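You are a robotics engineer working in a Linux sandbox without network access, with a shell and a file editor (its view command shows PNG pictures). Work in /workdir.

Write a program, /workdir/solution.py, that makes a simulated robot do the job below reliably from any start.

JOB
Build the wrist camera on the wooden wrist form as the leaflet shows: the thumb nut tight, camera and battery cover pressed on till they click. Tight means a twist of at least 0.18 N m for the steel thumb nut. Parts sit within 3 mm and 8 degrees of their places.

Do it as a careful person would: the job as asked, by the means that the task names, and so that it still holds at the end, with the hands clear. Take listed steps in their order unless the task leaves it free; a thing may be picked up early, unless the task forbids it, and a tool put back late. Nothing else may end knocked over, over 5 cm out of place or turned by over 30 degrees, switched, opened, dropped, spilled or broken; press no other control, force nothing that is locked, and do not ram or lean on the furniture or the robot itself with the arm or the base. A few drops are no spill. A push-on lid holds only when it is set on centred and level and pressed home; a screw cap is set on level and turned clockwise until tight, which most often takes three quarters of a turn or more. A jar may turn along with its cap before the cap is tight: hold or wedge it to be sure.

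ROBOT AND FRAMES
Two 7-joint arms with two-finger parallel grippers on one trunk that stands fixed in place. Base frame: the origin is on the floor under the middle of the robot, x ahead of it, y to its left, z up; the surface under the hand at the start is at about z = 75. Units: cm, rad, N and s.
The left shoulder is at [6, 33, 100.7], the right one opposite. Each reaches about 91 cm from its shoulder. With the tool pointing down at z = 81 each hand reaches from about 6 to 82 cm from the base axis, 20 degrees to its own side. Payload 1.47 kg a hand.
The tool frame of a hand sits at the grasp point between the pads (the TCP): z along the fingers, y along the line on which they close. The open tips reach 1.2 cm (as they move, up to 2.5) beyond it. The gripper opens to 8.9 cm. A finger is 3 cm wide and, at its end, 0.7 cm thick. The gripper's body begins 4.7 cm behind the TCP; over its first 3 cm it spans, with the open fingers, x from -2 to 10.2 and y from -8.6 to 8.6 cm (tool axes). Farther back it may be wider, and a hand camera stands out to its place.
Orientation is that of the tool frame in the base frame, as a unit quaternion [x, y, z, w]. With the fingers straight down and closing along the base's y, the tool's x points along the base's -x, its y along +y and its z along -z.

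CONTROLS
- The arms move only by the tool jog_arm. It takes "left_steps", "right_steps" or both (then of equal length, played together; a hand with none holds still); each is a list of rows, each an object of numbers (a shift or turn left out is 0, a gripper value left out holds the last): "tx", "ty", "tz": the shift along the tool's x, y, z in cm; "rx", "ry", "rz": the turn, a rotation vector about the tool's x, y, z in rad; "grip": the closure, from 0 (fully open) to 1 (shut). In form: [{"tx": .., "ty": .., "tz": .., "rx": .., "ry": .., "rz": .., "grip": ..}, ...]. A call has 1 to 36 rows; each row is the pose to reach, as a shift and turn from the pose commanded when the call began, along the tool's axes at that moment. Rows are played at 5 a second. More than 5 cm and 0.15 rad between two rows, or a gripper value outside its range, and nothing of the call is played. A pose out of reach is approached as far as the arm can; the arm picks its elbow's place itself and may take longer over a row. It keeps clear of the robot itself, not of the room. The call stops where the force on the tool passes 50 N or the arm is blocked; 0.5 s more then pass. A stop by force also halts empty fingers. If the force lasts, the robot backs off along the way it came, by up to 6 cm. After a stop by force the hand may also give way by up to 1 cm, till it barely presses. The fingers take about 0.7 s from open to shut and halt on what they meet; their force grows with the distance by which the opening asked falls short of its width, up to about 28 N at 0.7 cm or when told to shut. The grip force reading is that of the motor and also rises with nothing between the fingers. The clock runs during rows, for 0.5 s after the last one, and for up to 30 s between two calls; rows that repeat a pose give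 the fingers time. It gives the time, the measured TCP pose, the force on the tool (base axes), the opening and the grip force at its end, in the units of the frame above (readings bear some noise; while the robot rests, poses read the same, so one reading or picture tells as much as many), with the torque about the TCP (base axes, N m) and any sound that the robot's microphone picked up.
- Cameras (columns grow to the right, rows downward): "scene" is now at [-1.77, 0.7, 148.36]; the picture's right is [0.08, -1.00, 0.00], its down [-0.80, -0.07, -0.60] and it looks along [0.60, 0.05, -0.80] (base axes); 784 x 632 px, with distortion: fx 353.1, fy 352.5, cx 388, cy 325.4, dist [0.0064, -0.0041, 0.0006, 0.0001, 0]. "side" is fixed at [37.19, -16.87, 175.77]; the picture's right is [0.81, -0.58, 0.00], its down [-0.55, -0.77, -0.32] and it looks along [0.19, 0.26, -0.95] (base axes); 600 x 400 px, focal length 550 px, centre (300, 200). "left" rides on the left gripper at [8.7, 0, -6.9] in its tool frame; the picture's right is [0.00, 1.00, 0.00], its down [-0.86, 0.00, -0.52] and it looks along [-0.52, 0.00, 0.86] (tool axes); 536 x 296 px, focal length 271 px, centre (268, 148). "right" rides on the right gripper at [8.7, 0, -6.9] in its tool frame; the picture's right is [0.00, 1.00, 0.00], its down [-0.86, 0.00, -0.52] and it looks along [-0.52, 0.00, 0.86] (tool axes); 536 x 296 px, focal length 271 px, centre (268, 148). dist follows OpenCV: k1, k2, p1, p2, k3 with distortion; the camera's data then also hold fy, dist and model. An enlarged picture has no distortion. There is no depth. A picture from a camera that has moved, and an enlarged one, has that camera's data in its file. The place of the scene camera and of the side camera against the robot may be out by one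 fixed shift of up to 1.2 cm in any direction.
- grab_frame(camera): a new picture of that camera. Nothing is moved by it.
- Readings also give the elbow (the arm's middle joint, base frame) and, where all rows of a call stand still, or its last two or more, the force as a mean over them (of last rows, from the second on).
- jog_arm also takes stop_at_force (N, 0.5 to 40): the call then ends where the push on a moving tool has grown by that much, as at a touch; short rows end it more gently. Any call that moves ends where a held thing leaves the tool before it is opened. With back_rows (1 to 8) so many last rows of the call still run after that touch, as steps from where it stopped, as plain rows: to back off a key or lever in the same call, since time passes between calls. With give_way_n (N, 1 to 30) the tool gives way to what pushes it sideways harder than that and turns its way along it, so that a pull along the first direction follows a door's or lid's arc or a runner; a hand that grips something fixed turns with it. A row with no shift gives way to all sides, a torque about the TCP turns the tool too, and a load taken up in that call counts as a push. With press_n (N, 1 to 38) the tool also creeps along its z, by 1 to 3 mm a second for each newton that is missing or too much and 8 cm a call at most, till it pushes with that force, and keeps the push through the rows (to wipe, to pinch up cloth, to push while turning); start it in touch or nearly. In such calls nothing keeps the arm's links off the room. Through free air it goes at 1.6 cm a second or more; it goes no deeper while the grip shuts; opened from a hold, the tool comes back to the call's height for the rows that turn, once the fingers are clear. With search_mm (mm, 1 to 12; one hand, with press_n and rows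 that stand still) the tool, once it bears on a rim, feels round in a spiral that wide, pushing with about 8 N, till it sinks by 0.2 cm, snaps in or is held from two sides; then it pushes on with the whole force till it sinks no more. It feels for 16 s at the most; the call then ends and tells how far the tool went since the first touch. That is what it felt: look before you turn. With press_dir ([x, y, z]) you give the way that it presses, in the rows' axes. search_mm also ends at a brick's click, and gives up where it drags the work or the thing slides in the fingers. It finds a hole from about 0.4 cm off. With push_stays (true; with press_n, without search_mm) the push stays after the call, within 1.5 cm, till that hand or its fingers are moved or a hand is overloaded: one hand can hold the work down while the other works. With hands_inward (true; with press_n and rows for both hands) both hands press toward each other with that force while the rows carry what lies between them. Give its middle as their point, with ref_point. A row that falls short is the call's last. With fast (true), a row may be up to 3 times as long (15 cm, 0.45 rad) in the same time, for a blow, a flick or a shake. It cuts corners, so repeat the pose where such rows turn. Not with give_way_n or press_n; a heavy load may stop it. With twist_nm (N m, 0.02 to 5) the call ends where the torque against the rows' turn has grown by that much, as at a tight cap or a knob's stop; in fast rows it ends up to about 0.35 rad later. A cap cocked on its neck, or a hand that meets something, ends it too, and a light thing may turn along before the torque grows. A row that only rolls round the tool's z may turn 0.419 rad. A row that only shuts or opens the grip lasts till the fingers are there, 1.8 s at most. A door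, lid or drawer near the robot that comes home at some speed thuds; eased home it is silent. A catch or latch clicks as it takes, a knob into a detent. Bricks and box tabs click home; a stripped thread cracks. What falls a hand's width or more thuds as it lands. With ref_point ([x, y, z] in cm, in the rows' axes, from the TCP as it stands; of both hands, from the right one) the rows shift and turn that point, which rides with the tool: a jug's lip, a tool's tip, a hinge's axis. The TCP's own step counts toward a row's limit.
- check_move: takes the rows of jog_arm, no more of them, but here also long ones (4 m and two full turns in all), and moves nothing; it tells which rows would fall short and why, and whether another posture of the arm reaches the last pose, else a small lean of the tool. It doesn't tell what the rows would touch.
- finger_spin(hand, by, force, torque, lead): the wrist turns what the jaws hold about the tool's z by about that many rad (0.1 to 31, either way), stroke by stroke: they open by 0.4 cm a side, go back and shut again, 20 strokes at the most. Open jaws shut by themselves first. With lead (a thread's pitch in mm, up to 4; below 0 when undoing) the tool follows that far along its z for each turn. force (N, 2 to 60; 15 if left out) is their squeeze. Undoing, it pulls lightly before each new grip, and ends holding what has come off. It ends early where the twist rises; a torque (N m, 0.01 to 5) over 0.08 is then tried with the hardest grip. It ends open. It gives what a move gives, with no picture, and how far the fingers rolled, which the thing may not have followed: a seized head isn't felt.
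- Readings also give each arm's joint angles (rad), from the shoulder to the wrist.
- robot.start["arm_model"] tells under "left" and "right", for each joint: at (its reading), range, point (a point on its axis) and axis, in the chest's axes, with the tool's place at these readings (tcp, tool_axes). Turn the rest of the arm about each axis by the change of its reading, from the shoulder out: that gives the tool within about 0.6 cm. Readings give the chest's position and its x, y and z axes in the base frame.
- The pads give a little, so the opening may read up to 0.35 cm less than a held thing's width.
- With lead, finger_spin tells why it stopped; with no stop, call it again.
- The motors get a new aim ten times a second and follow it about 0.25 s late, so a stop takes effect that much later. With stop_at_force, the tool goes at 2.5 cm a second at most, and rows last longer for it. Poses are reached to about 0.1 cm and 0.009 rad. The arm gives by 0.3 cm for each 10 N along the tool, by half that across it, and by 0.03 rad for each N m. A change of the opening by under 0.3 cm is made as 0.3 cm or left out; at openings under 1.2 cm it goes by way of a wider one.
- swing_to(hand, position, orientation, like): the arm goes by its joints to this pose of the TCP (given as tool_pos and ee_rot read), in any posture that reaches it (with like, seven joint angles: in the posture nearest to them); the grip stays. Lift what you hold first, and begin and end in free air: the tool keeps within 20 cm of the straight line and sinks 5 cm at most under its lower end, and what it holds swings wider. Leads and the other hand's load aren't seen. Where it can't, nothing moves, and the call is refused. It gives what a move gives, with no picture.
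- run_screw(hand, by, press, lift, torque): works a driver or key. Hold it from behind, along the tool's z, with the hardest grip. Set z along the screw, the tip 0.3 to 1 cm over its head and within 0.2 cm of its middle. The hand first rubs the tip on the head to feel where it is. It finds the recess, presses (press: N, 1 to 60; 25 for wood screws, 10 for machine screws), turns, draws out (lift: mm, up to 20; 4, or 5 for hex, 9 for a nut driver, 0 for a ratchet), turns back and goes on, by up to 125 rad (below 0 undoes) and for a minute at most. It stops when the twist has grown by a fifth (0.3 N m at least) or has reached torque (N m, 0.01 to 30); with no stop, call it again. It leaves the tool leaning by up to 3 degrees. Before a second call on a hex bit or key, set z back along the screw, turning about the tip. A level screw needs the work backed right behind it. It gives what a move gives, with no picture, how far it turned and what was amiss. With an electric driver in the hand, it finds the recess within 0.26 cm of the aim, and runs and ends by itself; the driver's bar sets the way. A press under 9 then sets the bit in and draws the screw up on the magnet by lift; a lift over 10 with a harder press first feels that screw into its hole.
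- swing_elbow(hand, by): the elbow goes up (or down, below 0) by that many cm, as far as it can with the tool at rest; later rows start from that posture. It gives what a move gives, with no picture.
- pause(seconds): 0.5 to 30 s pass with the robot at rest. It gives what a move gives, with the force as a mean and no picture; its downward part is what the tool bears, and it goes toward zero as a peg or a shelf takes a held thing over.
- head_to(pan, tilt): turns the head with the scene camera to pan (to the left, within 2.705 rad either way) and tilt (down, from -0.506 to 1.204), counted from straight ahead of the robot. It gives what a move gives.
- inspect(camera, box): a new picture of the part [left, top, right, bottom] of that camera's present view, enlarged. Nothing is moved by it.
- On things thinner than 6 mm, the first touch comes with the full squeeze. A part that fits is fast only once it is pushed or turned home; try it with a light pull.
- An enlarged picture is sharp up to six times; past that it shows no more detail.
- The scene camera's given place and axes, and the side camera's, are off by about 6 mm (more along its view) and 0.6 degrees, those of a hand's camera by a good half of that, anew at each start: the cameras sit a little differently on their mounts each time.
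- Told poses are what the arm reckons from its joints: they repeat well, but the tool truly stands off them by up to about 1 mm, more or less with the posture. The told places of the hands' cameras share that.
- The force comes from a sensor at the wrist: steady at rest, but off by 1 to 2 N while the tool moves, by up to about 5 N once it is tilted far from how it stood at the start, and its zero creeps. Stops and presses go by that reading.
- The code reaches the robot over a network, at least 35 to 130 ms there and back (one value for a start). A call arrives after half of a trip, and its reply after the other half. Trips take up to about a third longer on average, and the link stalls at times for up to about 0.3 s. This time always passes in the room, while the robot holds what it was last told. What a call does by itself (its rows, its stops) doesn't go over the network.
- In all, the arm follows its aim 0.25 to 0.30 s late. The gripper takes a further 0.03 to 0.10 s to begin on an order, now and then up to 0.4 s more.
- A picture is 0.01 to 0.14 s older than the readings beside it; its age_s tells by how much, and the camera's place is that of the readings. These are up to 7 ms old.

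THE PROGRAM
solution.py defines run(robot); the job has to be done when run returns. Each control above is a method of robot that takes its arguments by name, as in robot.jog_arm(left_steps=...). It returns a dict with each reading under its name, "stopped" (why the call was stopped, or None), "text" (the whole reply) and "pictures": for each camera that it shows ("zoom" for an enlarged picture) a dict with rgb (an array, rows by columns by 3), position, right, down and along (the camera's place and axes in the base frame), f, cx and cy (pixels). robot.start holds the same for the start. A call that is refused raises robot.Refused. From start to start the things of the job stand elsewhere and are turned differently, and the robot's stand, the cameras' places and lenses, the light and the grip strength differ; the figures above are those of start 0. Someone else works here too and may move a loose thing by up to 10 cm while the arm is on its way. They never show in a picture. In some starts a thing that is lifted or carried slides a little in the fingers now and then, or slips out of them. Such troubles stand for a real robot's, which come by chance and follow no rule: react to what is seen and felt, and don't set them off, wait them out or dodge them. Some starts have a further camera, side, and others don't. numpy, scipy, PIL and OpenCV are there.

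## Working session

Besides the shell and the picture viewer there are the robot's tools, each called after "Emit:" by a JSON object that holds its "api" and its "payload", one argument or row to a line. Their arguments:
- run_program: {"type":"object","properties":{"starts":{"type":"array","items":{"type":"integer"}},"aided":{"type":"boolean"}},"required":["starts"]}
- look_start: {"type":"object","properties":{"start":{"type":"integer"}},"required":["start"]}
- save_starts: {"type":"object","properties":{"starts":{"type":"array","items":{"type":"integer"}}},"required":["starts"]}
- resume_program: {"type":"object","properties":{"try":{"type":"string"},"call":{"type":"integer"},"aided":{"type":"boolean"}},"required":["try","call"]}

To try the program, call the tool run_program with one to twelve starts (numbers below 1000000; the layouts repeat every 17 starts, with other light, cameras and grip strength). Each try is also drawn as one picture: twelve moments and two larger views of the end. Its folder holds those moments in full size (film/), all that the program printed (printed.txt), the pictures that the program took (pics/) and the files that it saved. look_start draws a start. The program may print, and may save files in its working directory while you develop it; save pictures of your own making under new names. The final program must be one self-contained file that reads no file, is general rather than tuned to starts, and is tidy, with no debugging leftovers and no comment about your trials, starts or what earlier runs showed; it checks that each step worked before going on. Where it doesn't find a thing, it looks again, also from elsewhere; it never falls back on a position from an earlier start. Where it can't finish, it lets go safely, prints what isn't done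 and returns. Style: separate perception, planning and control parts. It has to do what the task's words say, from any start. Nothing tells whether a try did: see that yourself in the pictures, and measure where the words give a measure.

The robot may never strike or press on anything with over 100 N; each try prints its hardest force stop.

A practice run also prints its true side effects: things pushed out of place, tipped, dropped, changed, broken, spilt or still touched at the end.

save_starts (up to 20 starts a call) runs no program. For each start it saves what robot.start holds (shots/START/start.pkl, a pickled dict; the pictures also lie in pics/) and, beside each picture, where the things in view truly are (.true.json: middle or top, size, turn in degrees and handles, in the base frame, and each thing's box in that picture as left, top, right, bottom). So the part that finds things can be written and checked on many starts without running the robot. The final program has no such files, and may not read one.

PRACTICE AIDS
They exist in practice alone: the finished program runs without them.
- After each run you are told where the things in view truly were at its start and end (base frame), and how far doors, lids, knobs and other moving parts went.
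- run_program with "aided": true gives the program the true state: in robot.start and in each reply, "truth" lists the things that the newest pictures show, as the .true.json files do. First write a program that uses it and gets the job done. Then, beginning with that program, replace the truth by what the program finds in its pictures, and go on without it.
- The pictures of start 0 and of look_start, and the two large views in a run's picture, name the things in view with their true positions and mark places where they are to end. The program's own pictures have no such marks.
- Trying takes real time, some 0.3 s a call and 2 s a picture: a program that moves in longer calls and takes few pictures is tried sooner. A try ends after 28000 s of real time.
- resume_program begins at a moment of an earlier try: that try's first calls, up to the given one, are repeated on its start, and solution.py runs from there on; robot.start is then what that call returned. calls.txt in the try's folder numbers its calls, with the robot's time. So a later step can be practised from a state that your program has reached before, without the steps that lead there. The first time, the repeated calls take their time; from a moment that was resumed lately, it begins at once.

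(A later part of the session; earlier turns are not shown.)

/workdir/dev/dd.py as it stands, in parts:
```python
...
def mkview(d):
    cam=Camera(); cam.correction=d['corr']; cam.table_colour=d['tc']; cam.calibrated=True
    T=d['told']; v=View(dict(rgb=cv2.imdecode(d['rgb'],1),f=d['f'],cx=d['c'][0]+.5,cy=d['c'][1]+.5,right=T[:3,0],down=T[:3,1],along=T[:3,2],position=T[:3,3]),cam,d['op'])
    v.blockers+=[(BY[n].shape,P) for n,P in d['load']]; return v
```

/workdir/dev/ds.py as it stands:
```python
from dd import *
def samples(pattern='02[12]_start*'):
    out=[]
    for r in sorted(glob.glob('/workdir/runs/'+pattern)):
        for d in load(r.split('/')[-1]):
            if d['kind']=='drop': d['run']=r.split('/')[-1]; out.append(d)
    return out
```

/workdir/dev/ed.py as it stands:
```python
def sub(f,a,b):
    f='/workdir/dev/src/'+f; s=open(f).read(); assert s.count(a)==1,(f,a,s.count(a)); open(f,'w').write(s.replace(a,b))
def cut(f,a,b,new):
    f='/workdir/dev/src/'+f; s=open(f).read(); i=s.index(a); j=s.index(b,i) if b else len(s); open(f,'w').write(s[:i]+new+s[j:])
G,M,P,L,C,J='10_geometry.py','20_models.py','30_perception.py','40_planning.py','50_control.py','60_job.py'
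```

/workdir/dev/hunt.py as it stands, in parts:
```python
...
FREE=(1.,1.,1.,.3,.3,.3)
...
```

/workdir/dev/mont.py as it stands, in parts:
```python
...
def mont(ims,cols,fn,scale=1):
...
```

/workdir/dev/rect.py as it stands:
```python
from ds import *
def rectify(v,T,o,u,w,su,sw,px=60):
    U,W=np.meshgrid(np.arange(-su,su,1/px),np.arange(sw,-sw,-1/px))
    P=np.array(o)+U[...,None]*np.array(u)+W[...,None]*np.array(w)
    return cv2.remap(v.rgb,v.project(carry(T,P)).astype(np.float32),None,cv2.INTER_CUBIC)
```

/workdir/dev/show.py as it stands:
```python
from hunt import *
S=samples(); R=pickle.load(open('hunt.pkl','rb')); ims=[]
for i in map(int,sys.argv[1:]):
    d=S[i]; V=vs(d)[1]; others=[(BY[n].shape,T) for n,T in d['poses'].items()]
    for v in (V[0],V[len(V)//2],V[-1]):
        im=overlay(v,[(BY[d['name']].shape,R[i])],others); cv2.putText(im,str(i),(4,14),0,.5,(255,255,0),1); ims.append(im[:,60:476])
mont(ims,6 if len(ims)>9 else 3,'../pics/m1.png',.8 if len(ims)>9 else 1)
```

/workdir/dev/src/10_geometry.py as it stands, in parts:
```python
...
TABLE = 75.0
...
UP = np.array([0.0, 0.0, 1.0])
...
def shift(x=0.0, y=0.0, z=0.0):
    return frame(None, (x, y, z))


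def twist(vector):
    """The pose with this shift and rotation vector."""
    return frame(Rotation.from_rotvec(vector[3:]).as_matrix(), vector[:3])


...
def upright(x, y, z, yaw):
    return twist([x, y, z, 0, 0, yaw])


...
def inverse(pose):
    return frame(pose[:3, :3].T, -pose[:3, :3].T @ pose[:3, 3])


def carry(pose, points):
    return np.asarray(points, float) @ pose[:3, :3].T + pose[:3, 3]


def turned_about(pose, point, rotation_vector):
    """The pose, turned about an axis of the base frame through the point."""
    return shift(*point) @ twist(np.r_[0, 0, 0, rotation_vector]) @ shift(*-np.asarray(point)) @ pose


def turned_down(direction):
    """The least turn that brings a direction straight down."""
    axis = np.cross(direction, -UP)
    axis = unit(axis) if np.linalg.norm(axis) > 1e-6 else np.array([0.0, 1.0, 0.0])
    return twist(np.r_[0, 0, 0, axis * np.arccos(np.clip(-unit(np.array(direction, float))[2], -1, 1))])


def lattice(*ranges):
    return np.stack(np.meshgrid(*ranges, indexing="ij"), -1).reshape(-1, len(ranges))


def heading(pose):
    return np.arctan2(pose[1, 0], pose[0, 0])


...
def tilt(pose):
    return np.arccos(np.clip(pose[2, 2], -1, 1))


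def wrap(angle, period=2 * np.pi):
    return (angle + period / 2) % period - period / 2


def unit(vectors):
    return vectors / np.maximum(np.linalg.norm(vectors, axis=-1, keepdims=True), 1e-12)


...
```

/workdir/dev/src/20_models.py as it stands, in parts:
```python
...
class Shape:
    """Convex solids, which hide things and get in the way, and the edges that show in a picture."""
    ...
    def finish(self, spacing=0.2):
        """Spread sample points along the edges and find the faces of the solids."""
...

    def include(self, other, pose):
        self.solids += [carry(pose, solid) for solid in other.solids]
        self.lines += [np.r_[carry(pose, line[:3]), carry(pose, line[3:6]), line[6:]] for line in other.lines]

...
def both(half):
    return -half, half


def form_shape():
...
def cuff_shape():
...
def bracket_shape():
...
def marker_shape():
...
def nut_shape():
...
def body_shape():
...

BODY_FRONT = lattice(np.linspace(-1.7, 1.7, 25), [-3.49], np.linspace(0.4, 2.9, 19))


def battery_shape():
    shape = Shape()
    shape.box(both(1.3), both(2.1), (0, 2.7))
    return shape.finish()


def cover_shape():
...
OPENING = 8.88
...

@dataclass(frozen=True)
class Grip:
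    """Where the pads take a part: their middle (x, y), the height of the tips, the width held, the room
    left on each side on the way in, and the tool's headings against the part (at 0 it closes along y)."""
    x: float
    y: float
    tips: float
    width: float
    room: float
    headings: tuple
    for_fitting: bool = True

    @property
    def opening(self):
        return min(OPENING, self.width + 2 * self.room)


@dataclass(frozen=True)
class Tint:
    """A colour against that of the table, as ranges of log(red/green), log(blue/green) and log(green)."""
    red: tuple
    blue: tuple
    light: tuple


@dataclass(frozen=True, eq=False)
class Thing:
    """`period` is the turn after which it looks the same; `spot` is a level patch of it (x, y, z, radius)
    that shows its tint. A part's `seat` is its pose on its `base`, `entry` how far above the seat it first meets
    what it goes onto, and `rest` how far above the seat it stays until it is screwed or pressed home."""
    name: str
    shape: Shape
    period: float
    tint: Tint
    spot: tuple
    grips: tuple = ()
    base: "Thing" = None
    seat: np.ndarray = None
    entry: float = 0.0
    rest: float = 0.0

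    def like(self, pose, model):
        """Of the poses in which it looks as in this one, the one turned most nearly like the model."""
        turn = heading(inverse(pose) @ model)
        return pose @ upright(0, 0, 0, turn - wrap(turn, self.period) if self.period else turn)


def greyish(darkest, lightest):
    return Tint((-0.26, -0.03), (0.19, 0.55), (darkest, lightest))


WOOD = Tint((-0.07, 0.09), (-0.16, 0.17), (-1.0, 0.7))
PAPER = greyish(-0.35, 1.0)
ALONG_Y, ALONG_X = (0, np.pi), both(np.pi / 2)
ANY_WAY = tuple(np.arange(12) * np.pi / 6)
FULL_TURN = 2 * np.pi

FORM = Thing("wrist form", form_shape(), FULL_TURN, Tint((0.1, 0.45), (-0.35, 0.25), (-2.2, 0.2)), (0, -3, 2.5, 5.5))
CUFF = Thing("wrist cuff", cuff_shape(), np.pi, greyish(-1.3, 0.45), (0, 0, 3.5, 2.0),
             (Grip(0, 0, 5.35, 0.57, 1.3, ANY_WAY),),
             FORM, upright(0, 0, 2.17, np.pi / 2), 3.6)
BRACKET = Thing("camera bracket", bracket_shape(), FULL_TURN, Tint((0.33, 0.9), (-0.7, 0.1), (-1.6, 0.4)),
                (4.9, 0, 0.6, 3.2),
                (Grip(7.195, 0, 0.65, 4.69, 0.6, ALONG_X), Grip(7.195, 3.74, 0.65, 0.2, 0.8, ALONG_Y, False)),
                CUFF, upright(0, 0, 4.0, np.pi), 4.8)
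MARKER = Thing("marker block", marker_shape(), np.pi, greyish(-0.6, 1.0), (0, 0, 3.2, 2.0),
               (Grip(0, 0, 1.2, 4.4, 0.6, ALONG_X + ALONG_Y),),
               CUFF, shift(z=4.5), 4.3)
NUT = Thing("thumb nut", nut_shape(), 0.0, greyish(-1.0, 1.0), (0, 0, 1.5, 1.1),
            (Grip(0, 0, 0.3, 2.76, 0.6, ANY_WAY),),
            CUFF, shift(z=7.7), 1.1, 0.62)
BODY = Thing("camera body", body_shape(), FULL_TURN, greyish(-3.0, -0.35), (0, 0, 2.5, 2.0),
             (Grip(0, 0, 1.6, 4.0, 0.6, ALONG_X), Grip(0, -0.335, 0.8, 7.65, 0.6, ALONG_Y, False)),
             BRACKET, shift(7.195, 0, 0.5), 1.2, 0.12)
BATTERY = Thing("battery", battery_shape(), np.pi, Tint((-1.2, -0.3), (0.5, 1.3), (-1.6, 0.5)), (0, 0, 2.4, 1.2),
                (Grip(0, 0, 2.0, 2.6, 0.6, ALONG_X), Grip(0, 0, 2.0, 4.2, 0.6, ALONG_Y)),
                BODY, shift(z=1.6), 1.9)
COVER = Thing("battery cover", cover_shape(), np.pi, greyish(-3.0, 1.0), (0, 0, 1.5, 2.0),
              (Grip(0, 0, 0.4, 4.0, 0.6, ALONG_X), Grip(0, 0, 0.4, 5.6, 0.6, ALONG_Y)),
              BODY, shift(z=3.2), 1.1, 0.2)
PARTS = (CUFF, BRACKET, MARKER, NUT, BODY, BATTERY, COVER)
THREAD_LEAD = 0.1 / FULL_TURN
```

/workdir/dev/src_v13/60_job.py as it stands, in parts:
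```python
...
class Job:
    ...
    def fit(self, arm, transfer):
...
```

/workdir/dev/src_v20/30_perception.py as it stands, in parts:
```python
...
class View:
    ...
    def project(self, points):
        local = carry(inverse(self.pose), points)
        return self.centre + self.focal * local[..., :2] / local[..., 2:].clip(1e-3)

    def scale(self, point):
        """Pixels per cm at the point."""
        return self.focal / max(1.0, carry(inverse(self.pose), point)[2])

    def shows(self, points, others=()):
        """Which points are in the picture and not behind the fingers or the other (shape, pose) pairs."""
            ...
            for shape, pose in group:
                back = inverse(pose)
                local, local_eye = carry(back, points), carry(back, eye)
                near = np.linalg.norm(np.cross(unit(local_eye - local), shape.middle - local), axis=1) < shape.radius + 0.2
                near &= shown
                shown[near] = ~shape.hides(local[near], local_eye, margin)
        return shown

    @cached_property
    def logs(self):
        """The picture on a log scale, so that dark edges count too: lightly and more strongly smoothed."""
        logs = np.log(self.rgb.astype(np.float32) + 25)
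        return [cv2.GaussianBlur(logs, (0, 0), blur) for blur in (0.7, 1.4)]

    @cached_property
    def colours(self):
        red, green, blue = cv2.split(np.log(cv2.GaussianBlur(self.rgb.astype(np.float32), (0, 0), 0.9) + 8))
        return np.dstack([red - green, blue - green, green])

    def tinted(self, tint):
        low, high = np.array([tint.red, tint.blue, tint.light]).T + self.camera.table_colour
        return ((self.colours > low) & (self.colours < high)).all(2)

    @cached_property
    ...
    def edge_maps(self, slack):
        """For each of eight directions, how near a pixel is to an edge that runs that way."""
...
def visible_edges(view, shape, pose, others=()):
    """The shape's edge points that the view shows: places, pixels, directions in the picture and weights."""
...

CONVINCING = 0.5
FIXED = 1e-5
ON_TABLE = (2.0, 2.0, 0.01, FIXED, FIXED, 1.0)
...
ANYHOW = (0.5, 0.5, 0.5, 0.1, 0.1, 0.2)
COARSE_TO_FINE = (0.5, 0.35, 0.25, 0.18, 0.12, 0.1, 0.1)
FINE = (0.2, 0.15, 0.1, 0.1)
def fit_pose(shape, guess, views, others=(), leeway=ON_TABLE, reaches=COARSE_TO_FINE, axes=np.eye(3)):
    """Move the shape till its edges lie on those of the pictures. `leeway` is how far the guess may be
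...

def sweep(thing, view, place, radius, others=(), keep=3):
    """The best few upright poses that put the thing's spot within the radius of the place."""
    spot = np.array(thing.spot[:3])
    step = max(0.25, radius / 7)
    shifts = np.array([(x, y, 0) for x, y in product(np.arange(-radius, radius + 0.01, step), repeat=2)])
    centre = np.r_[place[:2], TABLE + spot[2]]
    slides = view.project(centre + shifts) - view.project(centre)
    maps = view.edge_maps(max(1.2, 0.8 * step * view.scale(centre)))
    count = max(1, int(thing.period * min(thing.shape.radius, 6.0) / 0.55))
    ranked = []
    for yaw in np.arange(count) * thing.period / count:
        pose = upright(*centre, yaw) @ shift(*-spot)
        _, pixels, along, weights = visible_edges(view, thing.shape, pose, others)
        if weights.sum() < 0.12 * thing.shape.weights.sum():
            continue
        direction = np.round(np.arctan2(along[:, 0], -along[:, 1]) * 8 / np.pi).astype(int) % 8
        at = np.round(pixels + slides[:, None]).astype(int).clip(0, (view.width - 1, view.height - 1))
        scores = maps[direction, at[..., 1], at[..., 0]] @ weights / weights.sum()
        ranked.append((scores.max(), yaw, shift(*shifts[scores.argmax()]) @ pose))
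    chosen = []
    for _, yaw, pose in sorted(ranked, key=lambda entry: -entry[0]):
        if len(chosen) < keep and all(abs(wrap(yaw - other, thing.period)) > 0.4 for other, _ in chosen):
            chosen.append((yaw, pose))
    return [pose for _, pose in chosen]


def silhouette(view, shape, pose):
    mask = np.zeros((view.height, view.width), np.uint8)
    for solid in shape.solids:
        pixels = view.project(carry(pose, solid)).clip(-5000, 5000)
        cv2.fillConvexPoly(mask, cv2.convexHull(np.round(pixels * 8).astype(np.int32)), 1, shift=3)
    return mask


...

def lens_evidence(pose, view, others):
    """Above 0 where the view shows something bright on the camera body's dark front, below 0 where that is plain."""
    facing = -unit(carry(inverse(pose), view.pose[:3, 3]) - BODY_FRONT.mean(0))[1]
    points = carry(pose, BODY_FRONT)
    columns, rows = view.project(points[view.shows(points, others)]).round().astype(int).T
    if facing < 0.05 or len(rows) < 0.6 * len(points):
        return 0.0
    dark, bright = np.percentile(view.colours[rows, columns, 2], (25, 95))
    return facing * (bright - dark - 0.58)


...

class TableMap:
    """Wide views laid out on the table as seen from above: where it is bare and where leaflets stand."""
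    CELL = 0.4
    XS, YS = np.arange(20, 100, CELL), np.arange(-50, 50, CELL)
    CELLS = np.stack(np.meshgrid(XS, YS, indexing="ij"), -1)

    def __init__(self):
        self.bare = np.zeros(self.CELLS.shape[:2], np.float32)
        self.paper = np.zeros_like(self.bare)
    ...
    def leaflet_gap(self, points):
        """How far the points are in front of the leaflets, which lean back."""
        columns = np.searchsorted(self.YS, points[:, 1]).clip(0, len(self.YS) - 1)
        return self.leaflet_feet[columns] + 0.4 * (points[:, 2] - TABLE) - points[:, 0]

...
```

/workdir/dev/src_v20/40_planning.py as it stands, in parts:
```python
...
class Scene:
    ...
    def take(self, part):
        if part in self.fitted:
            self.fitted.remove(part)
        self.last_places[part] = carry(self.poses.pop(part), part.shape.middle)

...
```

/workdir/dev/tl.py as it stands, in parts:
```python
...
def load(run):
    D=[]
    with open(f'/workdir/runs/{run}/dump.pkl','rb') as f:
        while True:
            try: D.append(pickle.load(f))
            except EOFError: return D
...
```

```bash
cd /workdir/dev; cp -r src src_v22; python3 - <<'P'
from ed import *
# ---- models ----
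sub(M,"BODY_FRONT = lattice(np.linspace(-1.7, 1.7, 25), [-3.49], np.linspace(0.4, 2.9, 19))\n\n\n","")
sub(M,'''    def include(self, other, pose):''','''    @cached_property
    def sparse(self):
        """The same shape with fewer sample points."""
        shape = Shape()
        shape.include(self, np.eye(4))
        return shape.finish(0.6)

    def include(self, other, pose):''')
cut(M,"@dataclass(frozen=True)\nclass Grip:","@dataclass(frozen=True)\nclass Tint:",'''@dataclass(frozen=True)
class Grip:
    """Where the pads take a part: a point between them, how far the tips go beyond it, the width held,
    the room left on each side on the way in, and the directions along which the fingers may close."""
    point: tuple
    depth: float
    width: float
    room: float
    axes: tuple
    for_fitting: bool = True

    @property
    def opening(self):
        return min(OPENING, self.width + 2 * self.room)


@dataclass(frozen=True)
class Lie:
    """A way to rest on the table: the direction that points down, how many quarter turns that is from upright,
    and from what angle the part falls into it by itself (None where it stands too shakily to be put so)."""
    down: tuple
    turns: int
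    falls: float = None


@dataclass(frozen=True, eq=False)
class Mark:
    """Points of a face that bears something bright, the face's normal, and a contrast that a plain face lacks."""
    points: np.ndarray
    normal: tuple
    contrast: float


''')
cut(M,"@dataclass(frozen=True, eq=False)\nclass Thing:","def greyish",'''@dataclass(frozen=True, eq=False)
class Thing:
    """`period` is the turn after which it looks the same; `spot` is a level patch of it (x, y, z, radius)
    that shows its tint. A part's `seat` is its pose on its `base`, `entry` how far above the seat it first meets
    what it goes onto, and `rest` how far above the seat it stays until it is screwed or pressed home.
    Its `twins` are poses, in its own frame, that have the same edges and differ in their `marks` at most."""
    name: str
    shape: Shape
    period: float
    tint: Tint
    spot: tuple
    grips: tuple = ()
    lies: tuple = ()
    base: "Thing" = None
    seat: np.ndarray = None
    entry: float = 0.0
    rest: float = 0.0
    twins: tuple = ()
    marks: tuple = ()

    def like(self, pose, model):
        """Of the poses in which it looks as in this one, the one turned most nearly like the model."""
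        turn = heading(inverse(pose) @ model)
        return pose @ upright(0, 0, 0, turn - wrap(turn, self.period) if self.period else turn)

    def bottom(self, pose):
        return carry(pose, self.shape.corners)[:, 2].min()

    def grounded(self, pose, place):
        """The pose, shifted so that the middle is over the place and the lowest point on the table."""
        return shift(*place[:2] - carry(pose, self.shape.middle)[:2], TABLE - self.bottom(pose)) @ pose

    def stands(self, pose):
        """Whether it is upright on the table."""
        return tilt(pose) < 0.06 and abs(pose[2, 3] - TABLE) < 0.4


''')
cut(M,"ALONG_Y, ALONG_X =",None,'''FULL_TURN = 2 * np.pi
ANY_WAY = np.arange(12) * FULL_TURN / 12
ALONG_X, ALONG_Y, ALONG_Z = (tuple(tuple(side * axis) for side in (1, -1)) for axis in np.eye(3))
ALL_ROUND = tuple((np.cos(angle), np.sin(angle), 0.0) for angle in ANY_WAY)


def lies(directions, turns, falls=None):
    return tuple(Lie(direction, turns, falls) for direction in directions)


def turns_about(point, axis, angles):
    return tuple(turned_about(np.eye(4), point, np.multiply(axis, angle)) for angle in angles)


UPRIGHT, UPSIDE_DOWN = [(0, 0, -1)], [(0, 0, 1)]
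LENS = Mark(lattice(np.linspace(-1.7, 1.7, 25), [-3.49], np.linspace(0.4, 2.9, 19)), (0, -1, 0), 0.58)
MAKER_NAME = tuple(Mark(lattice([side * 1.3], np.r_[-1.5:-1.0:8j, 1.0:1.5:8j], np.linspace(1.6, 2.1, 8)), (side, 0, 0), 0.25)
                   for side in (-1, 1))

FORM = Thing("wrist form", form_shape(), FULL_TURN, Tint((0.1, 0.45), (-0.35, 0.25), (-2.2, 0.2)), (0, -3, 2.5, 5.5))
CUFF = Thing("wrist cuff", cuff_shape(), np.pi, greyish(-1.3, 0.45), (0, 0, 3.5, 2.0),
             (Grip((0, 0, 6.5), 1.15, 0.57, 1.3, ALL_ROUND), Grip((0, 0, 1.2), 0.6, 6.0, 0.8, ALONG_X, False),
              Grip((0, 0, 3.65), 0.8, 4.38, 0.8, ALONG_Y, False)),
             lies(UPRIGHT, 0, 0.2) + lies(ALONG_Y, 1, 0.2) + lies([(x, 0, 0.378) for x in both(0.926)], 1, 0.2),
             FORM, upright(0, 0, 2.17, np.pi / 2), 3.6)
BRACKET = Thing("camera bracket", bracket_shape(), FULL_TURN, Tint((0.33, 0.9), (-0.7, 0.1), (-1.6, 0.4)),
                (4.9, 0, 0.6, 3.2),
                (Grip((7.195, 0, 1.2), 0.55, 4.69, 0.6, ALONG_X), Grip((7.195, 3.74, 1.2), 0.55, 0.2, 0.8, ALONG_Y, False),
                 Grip((7.195, 0, 0.5), 0.6, 7.68, 0.6, ALONG_Y, False), Grip((3.3, 0, 0.25), 0.6, 4.2, 0.7, ALONG_Y, False),
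                 Grip((-0.8, 0, 0.25), 0.6, 0.5, 0.8, ALONG_Z, False)),
                lies(UPRIGHT, 0, 0.5) + lies(ALONG_X[:1], 1, 0.02) + lies(ALONG_Y, 1) + lies(UPSIDE_DOWN, 2, 0.3),
                CUFF, upright(0, 0, 4.0, np.pi), 4.8)
MARKER = Thing("marker block", marker_shape(), np.pi, greyish(-0.6, 1.0), (0, 0, 3.2, 2.0),
               (Grip((0, 0, 1.6), 0.4, 4.4, 0.6, ALONG_X + ALONG_Y), Grip((0, 0, 1.6), 0.4, 3.2, 0.6, ALONG_Z, False)),
               lies(ALONG_Z, 0, 0.35) + lies(ALONG_X + ALONG_Y, 1, 0.2),
               CUFF, shift(z=4.5), 4.3, twins=turns_about((0, 0, 1.6), (0, 1, 0), [np.pi]))
NUT = Thing("thumb nut", nut_shape(), 0.0, greyish(-1.0, 1.0), (0, 0, 1.5, 1.1),
            (Grip((0, 0, 1.0), 0.7, 2.76, 0.6, ALL_ROUND),),
            lies(UPRIGHT, 0, 0.6) + lies(ALL_ROUND, 1, 0.28) + lies(UPSIDE_DOWN, 2, 0.6),
            CUFF, shift(z=7.7), 1.1, 0.62)
BODY = Thing("camera body", body_shape(), FULL_TURN, greyish(-3.0, -0.35), (0, 0, 2.5, 2.0),
             (Grip((0, 0, 2.2), 0.6, 4.0, 0.6, ALONG_X), Grip((0, -0.335, 1.5), 0.7, 7.65, 0.6, ALONG_Y, False),
              Grip((0, 0, 1.75), 0.6, 3.5, 0.6, ALONG_Z, False)),
             lies(UPRIGHT, 0, 0.35) + lies(ALONG_X + ALONG_Y[:1], 1, 0.2) + lies(ALONG_Y[1:], 1) + lies(UPSIDE_DOWN, 2, 0.3),
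             BRACKET, shift(7.195, 0, 0.5), 1.2, 0.12, turns_about((0, 0, 0), UP, [np.pi]), (LENS,))
BATTERY = Thing("battery", battery_shape(), np.pi, Tint((-1.2, -0.3), (0.5, 1.3), (-1.6, 0.5)), (0, 0, 2.4, 1.2),
                (Grip((0, 0, 2.3), 0.3, 2.6, 0.6, ALONG_X), Grip((0, 0, 2.3), 0.3, 4.2, 0.6, ALONG_Y),
                 Grip((0, 0, 1.35), 0.6, 2.6, 0.6, ALONG_X, False), Grip((0, 0, 1.35), 0.6, 4.2, 0.6, ALONG_Y, False),
                 Grip((0, 0, 1.35), 0.6, 2.7, 0.6, ALONG_Z, False)),
                lies(UPRIGHT, 0, 0.3) + lies(ALONG_X + ALONG_Y, 1, 0.28) + lies(UPSIDE_DOWN, 2, 0.3),
                BODY, shift(z=1.6), 1.9, 0.0, turns_about((0, 0, 1.35), (0, 1, 0), ANY_WAY[3::3]), MAKER_NAME)
COVER = Thing("battery cover", cover_shape(), np.pi, greyish(-3.0, 1.0), (0, 0, 1.5, 2.0),
              (Grip((0, 0, 0.9), 0.5, 4.0, 0.6, ALONG_X), Grip((0, 0, 0.9), 0.5, 5.6, 0.6, ALONG_Y)),
              lies(UPRIGHT, 0, 0.55) + lies(ALONG_X + ALONG_Y, 1, 0.1) + lies(UPSIDE_DOWN, 2, 0.5),
              BODY, shift(z=3.2), 1.1, 0.2)
PARTS = (CUFF, BRACKET, MARKER, NUT, BODY, BATTERY, COVER)
THREAD_LEAD = 0.1 / FULL_TURN
''')
# ---- perception ----
cut(P,"def sweep(thing","def silhouette",'''def slid_scores(shape, poses, shifts, view, others, slack):
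    """For each pose, how much of the shape's edges lies near those of the view after each of the shifts,
    and how much of them shows."""
    centre = carry(poses[0], shape.middle)
    slides = np.round(view.project(centre + shifts) - view.project(centre)).astype(int)
    border = np.abs(slides).max()
    maps = view.edge_maps(max(1.2, slack * view.scale(centre)))
    maps = np.pad(maps, ((0, 0), (border, border), (border, border)), constant_values=BY_CHANCE)
    slides = slides @ (1, maps.shape[2])
    scores, amounts = [], []
    for pose in poses:
        _, pixels, along, weights = visible_edges(view, shape, pose, others)
        direction = np.round(np.arctan2(along[:, 0], -along[:, 1]) * 8 / np.pi).astype(int) % 8
        columns, rows = np.round(pixels).astype(int).T + border
        scores.append(maps.take(np.ravel_multi_index((direction, rows, columns), maps.shape) + slides[:, None]) @ weights)
        amounts.append(weights.sum())
    return np.array(scores), np.array(amounts)[:, None]


def sweep(thing, view, place, radius, others=(), keep=3):
    """The best few upright poses that put the thing's spot within the radius of the place."""
    step = max(0.25, radius / 7)
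    steps = np.arange(-radius, radius + 0.01, step)
    shifts = lattice(steps, steps, [0])
    count = max(1, int(thing.period * min(thing.shape.radius, 6.0) / 0.55))
    poses = [upright(*place[:2], TABLE, yaw) @ shift(-thing.spot[0], -thing.spot[1])
             for yaw in np.arange(count) * thing.period / count]
    scores, amounts = slid_scores(thing.shape, poses, shifts, view, others, 0.8 * step)
    chosen = []
    for index in np.argsort(-(scores / np.maximum(amounts, 1)).max(1)):
        apart = all(abs(wrap(heading(poses[index]) - heading(other), thing.period)) > 0.4 for other in chosen)
        if len(chosen) < keep and apart and amounts[index] > 0.12 * thing.shape.weights.sum():
            chosen.append(shift(*shifts[scores[index].argmax()]) @ poses[index])
    return chosen


''')
sub(P,"CONVINCING = 0.5\n","BY_CHANCE = 0.35\nCONVINCING = 0.5\n")
sub(P,"COARSE_TO_FINE =","FREE = (1.0, 1.0, 1.0, 0.3, 0.3, 0.3)\nCOARSE_TO_FINE =")
cut(P,"def lens_evidence","class TableMap",'''def mark_evidence(part, pose, views, others):
    """Above 0 where the views show the part's marks, below 0 where they show plain faces instead."""
    evidence = 0.0
    for view, mark in product(views, part.marks):
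        facing = unit(carry(inverse(pose), view.pose[:3, 3]) - mark.points.mean(0)) @ mark.normal
        points = carry(pose, mark.points)
        columns, rows = view.project(points[view.shows(points, others)]).round().astype(int).T
        if facing > 0.05 and len(rows) > 0.6 * len(points):
            dark, bright = np.percentile(view.colours[rows, columns, 2], (25, 95))
            evidence += facing * (bright - dark - mark.contrast)
    return evidence


def right_way_round(part, pose, views, others, twins):
    """The pose, or the twin that the part's marks speak for, and whether they settle it.
    Where they do not, the one that is most nearly upright."""
    poses = [pose, *(pose @ twin for twin in twins)]
    evidence = np.array([mark_evidence(part, pose, views, others) for pose in poses])
    likely = [pose for pose, value in zip(poses, evidence) if value > evidence.max() - 0.03]
    return min(likely, key=lambda pose: round(tilt(pose), 2)), len(likely) == 1


def all_turns(part, spacing=np.pi / 6):
    """Turns of the part about its middle that cover every way in which it may have fallen."""
    for polar in np.arange(0, np.pi + 0.01, spacing):
        count = max(1, round(part.period * np.sin(polar) / spacing))
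        for azimuth, yaw in product(np.arange(count) * part.period / count, yaws_for(part)):
            yield upright(0, 0, 0, yaw) @ twist([0, 0, 0, 0, polar, 0]) @ upright(0, 0, 0, azimuth) @ shift(*-part.shape.middle)


def yaws_for(part):
    return np.arange(0, FULL_TURN, 0.75 / min(part.shape.radius, 4.0))


def pin_down(part, place, views, others):
    """The best fit of the part near the place, however it may lie, on the table or on other things."""
    shape, reach = part.shape, 0.4 * part.shape.radius + 1.0
    steps = np.linspace(-reach, reach, 11)

    def merit(fit):
        points = carry(fit.pose, shape.sparse.points)
        gap = min([points[:, 2].min() - TABLE] + [other.gap(carry(inverse(pose), points)).min() for other, pose in others])
        return (fit.support - BY_CHANCE) * fit.seen / (1 + (max(0.0, abs(gap) - 0.2) / 0.3) ** 2)

    def refined(poses, leeway, reaches):
        return sorted((fit_pose(shape, pose, views, others, leeway, reaches) for pose in poses), key=merit, reverse=True)

    def searched(poses, shifts, keep, leeway):
        swept = [slid_scores(shape.sparse, poses, shifts, view, others, 0.15 * reach) for view in views]
        scores = sum(score - BY_CHANCE * amount for score, amount in swept)
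        best = [shift(*shifts[scores[index].argmax()]) @ poses[index] for index in np.argsort(-scores.max(1))[:keep]]
        return refined(best, leeway, (0.7, 0.5, 0.35, 0.25, 0.15, 0.1))

    def jolted(fit):
        jolts = np.r_[np.zeros((1, 6)), np.eye(6), -np.eye(6)] * (0.3, 0.3, 0.3, 0.15, 0.15, 0.15)
        poses = [shift(*jolt[:3]) @ turned_about(fit.pose, carry(fit.pose, shape.middle), jolt[3:]) for jolt in jolts]
        return refined(poses, FREE, (0.35, 0.25, 0.18, 0.12, 0.1))[0]

    resting = [part.grounded(upright(0, 0, 0, yaw) @ turned_down(lie.down), place)
               for lie, yaw in product(part.lies, yaws_for(part))]
    level = searched(resting, lattice(steps, steps, [0]), 16, ON_TABLE)[0]
    askew = searched([shift(*place) @ turn for turn in all_turns(part)], lattice(steps, steps, steps), 24, FREE)
    askew = jolted(max(map(jolted, [level, *askew[:2]]), key=merit))
    best = askew if merit(askew) > 1.2 * max(0.0, merit(level)) else level
    return replace(best, pose=right_way_round(part, best.pose, views, others, part.twins)[0])


def stray_places(part, views, known, table):
    """Places where the views agree on something of the part's tint and size that the known things
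    do not explain, the likeliest first."""
    points = np.r_[lattice(np.arange(14, 100), np.arange(-50, 50), [TABLE + 1.0, TABLE + 2.0]),
                   carry(known[FORM], lattice(np.arange(-9, 10), np.arange(-14, 9), np.arange(3, 14)))]
    gaps = np.min([thing.shape.gap(carry(inverse(pose), points)) for thing, pose in known.items()], axis=0)
    points = points[(gaps > 0.4) & ((gaps < 3) | (points[:, 2] < TABLE + 2.5)) & (table.leaflet_gap(points) > -1)]
    votes, voters = np.zeros((2, len(points)))
    for view in views:
        telling = np.ones((view.height, view.width), np.uint8)
        for thing, pose in sorted(known.items(), key=lambda entry: entry[1][2, 3]):
            telling[silhouette(view, thing.shape, pose) > 0] = thing.tint.red != part.tint.red
        telling = cv2.erode(telling * (1 - silhouette(view, *view.blockers[0])), np.ones((5, 5), np.uint8))
        sums = cv2.integral(np.dstack([telling, telling * view.tinted(part.tint)]))
        shown = view.shows(points, [(thing.shape, pose) for thing, pose in known.items()])
        say, inner = shares_round(view, sums, points[shown], 0.8 * part.spot[3])
        votes[shown] += say * (inner - shares_round(view, sums, points[shown], part.shape.radius + 1.5)[1])
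        voters[shown] += say
    scores = votes / (voters + 0.7)
    while scores.max() > 0.3:
        place = points[scores.argmax()]
        scores[np.linalg.norm(points - place, axis=1) < part.shape.radius + 1.0] = 0
        yield place


def shares_round(view, sums, points, radius):
    """From the running sums of a mask and of a part of it: the mask's share of the square round each point,
    and the part's share of that."""
    half = radius * view.focal / carry(inverse(view.pose), points)[:, 2:]
    (left, top), (right, bottom) = (np.round(view.project(points) + side * half).astype(int)
                                    .clip(0, (view.width, view.height)).T for side in (-1, 1))
    whole, part = (sums[bottom, right] - sums[top, right] - sums[bottom, left] + sums[top, left]).T
    return whole / (2 * half[:, 0]) ** 2, part / np.maximum(whole, 1)


''')
P
cat > hunt2.py <<'P'
from rect import *
def vs(d):
    V=[mkview(v) for v in d['views']]; n=len(V)//2; c=np.array([d['truth'][d['name']]['centre']])
    return V[:n],[v for v in V[n:] if v.shows(c)[0]]
def job(i):
    d=S[i]; th=BY[d['name']]; t=d['truth'][d['name']]; W,V=vs(d); c=np.array(t['centre'])
    known={BY[n]:P for n,P in d['poses'].items()}; T=TableMap(); T.leaflet_feet=d['feet']
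    place=next(stray_places(th,W,known,T)); t0=time.time()
    others=[(k.shape,P) for k,P in known.items()]
    f=pin_down(th,place,V,others); ev=np.array([mark_evidence(th,f.pose@w,V,others) for w in (np.eye(4),*th.twins)]) if th.marks else ''
    return f"{i} {th.name.split()[-1]} t{t['tilt']} V{len(V)} off{np.abs(place-c).max():.1f} | sup {f.support:.2f}/{f.seen/len(V):.2f} t{np.degrees(tilt(f.pose)):.1f} err{np.linalg.norm(carry(f.pose,th.shape.middle)-c):.2f} dyaw{np.degrees(wrap(heading(f.pose)-np.radians(t['yaw']),th.period or 1e-3)):.0f} {ev} {time.time()-t0:.0f}s",f.pose
if __name__=='__main__':
    import multiprocessing as mp
    cv2.setNumThreads(1); S=samples()
    with mp.Pool(2) as p: I=list(map(int,sys.argv[1:])) or range(len(S)); R=p.map(job,I,1)
    for s,_ in R: print(s)
    pickle.dump(dict(zip(I,[r[1] for r in R])),open('hunt.pkl','wb'))
P
sed -i 's/from hunt import/from hunt2 import/' show.py
OMP_NUM_THREADS=1 timeout 570 python3 hunt2.py
```

```text
0 nut t180 V5 off0.5 | sup 0.64/0.60 t180.0 err0.16 dyaw-0  9s
1 cuff t112 V5 off1.6 | sup 0.70/0.52 t112.2 err0.15 dyaw0  21s
2 battery t180 V3 off1.1 | sup 0.89/0.61 t178.9 err0.15 dyaw-0 [ 0.08 -0.53 -0.1  -0.51] 8s
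3 bracket t0 V5 off2.4 | sup 0.77/0.67 t0.0 err0.04 dyaw0  39s
4 block t90 V4 off0.4 | sup 0.83/0.48 t90.0 err0.07 dyaw20  16s
5 nut t0 V5 off1.3 | sup 0.89/0.42 t0.0 err0.13 dyaw-0  8s
6 nut t90 V3 off0.6 | sup 0.72/0.45 t90.0 err0.10 dyaw-0  6s
7 cuff t90 V3 off3.4 | sup 0.71/0.55 t90.3 err0.20 dyaw-1  13s
8 body t90 V4 off1.8 | sup 0.78/0.43 t90.0 err0.10 dyaw-166 [ 0.   -0.45] 25s
9 block t0 V5 off0.4 | sup 0.82/0.43 t0.0 err0.09 dyaw-1  16s
10 bracket t0 V5 off2.4 | sup 0.72/0.68 t0.0 err0.04 dyaw-0  34s
11 bracket t0 V5 off2.0 | sup 0.71/0.63 t0.3 err0.12 dyaw-0  40s
12 body t90 V5 off2.3 | sup 0.81/0.36 t89.8 err0.17 dyaw-21 [ 0.17 -0.22] 34s
13 block t0 V4 off0.4 | sup 0.91/0.41 t0.3 err0.18 dyaw0  15s
14 nut t0 V5 off0.3 | sup 0.91/0.42 t0.2 err0.13 dyaw-0  7s
15 cover t180 V4 off1.2 | sup 0.81/0.30 t180.0 err0.07 dyaw-0  15s
16 battery t90 V3 off1.3 | sup 0.87/0.62 t89.7 err0.16 dyaw-43 [ 0.98 -0.1  -0.44 -0.1 ] 6s
17 block t0 V5 off0.4 | sup 0.91/0.41 t0.6 err0.25 dyaw0  20s
18 cover t180 V5 off1.2 | sup 0.83/0.33 t180.0 err0.10 dyaw-0  19s
19 cover t0 V4 off0.4 | sup 0.85/0.63 t0.0 err0.08 dyaw0  19s
20 body t0 V5 off1.5 | sup 0.88/0.66 t0.1 err0.16 dyaw-0 [ 0.1  -0.12] 42s
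21 battery t81 V5 off0.3 | sup 0.89/0.54 t80.4 err0.08 dyaw0 [ 0.31 -0.18 -0.19 -0.17] 13s
22 cover t0 V5 off1.2 | sup 0.88/0.63 t0.0 err0.05 dyaw-0  21s
23 cuff t58 V5 off2.2 | sup 0.79/0.56 t58.7 err0.15 dyaw1  25s
24 bracket t12 V4 off2.7 | sup 0.69/0.54 t11.7 err0.34 dyaw0  30s
25 nut t0 V4 off1.3 | sup 0.79/0.46 t0.9 err0.14 dyaw-0  7s
26 body t180 V4 off0.6 | sup 0.78/0.33 t178.7 err0.18 dyaw1 [0.33 0.  ] 26s
27 cover t0 V5 off1.2 | sup 0.89/0.64 t0.0 err0.14 dyaw0  17s
28 battery t90 V5 off0.9 | sup 0.91/0.47 t88.0 err0.18 dyaw31 [ 1.49 -0.08 -0.71 -0.16] 13s
29 cover t180 V4 off1.2 | sup 0.82/0.35 t179.0 err0.09 dyaw1  17s
30 cuff t23 V5 off1.0 | sup 0.78/0.57 t23.1 err0.16 dyaw0  24s
31 bracket t39 V5 off2.3 | sup 0.76/0.53 t39.1 err0.20 dyaw0  36s
32 body t0 V4 off1.3 | sup 0.72/0.68 t0.0 err0.07 dyaw0 [ 0.03 -0.24] 25s
33 cover t162 V4 off0.4 | sup 0.71/0.35 t160.4 err0.18 dyaw0  13s
34 nut t180 V5 off0.5 | sup 0.65/0.59 t176.0 err0.15 dyaw-0  10s
35 body t0 V5 off1.3 | sup 0.85/0.66 t0.2 err0.08 dyaw0 [ 0.12 -0.09] 39s
36 battery t0 V5 off0.9 | sup 0.75/0.62 t179.5 err0.06 dyaw0 [ 0.43 -0.74  0.24 -0.74] 12s
37 cover t0 V5 off0.9 | sup 0.85/0.59 t0.3 err0.16 dyaw1  20s
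38 cover t180 V4 off0.7 | sup 0.70/0.35 t180.0 err0.15 dyaw0  18s
39 nut t180 V5 off0.6 | sup 0.65/0.58 t177.8 err0.09 dyaw-0  10s
40 body t0 V5 off1.2 | sup 0.82/0.66 t0.1 err0.12 dyaw0 [ 0.09 -0.15] 40s
41 cover t180 V3 off0.5 | sup 0.75/0.36 t180.0 err0.07 dyaw-1  12s
```

```bash
cd /workdir/dev; OMP_NUM_THREADS=1 python3 - <<'P'
from hunt2 import *
S=samples(); R=pickle.load(open('hunt.pkl','rb')); ims=[]
for i in (36,2,16,28,21):
    d=S[i]; V=vs(d)[1]; T=R[i]
    for o,u,w,n in (((1.3,0,1.35),(0,1,0),(0,0,1),(1,0,0)),((-1.3,0,1.35),(0,-1,0),(0,0,1),(-1,0,0)),((0,0,2.7),(0,1,0),(-1,0,0),(0,0,1)),((0,0,0),(0,1,0),(1,0,0),(0,0,-1)),((0,2.1,1.35),(-1,0,0),(0,0,1),(0,1,0))):
        f=[unit(carry(inverse(T),v.pose[:3,3])-o)@n for v in V]; k=int(np.argmax(f))
        im=rectify(V[k],T,o,u,w,2.4,1.6,55)
        if f[k]<.05: im*=0
        cv2.putText(im,f'{i} {n} {f[k]:.2f}',(2,12),0,.45,(255,255,0),1); ims.append(im)
mont(ims,5,'../pics/m1.png',1)
P
```

```text
(no output)
```

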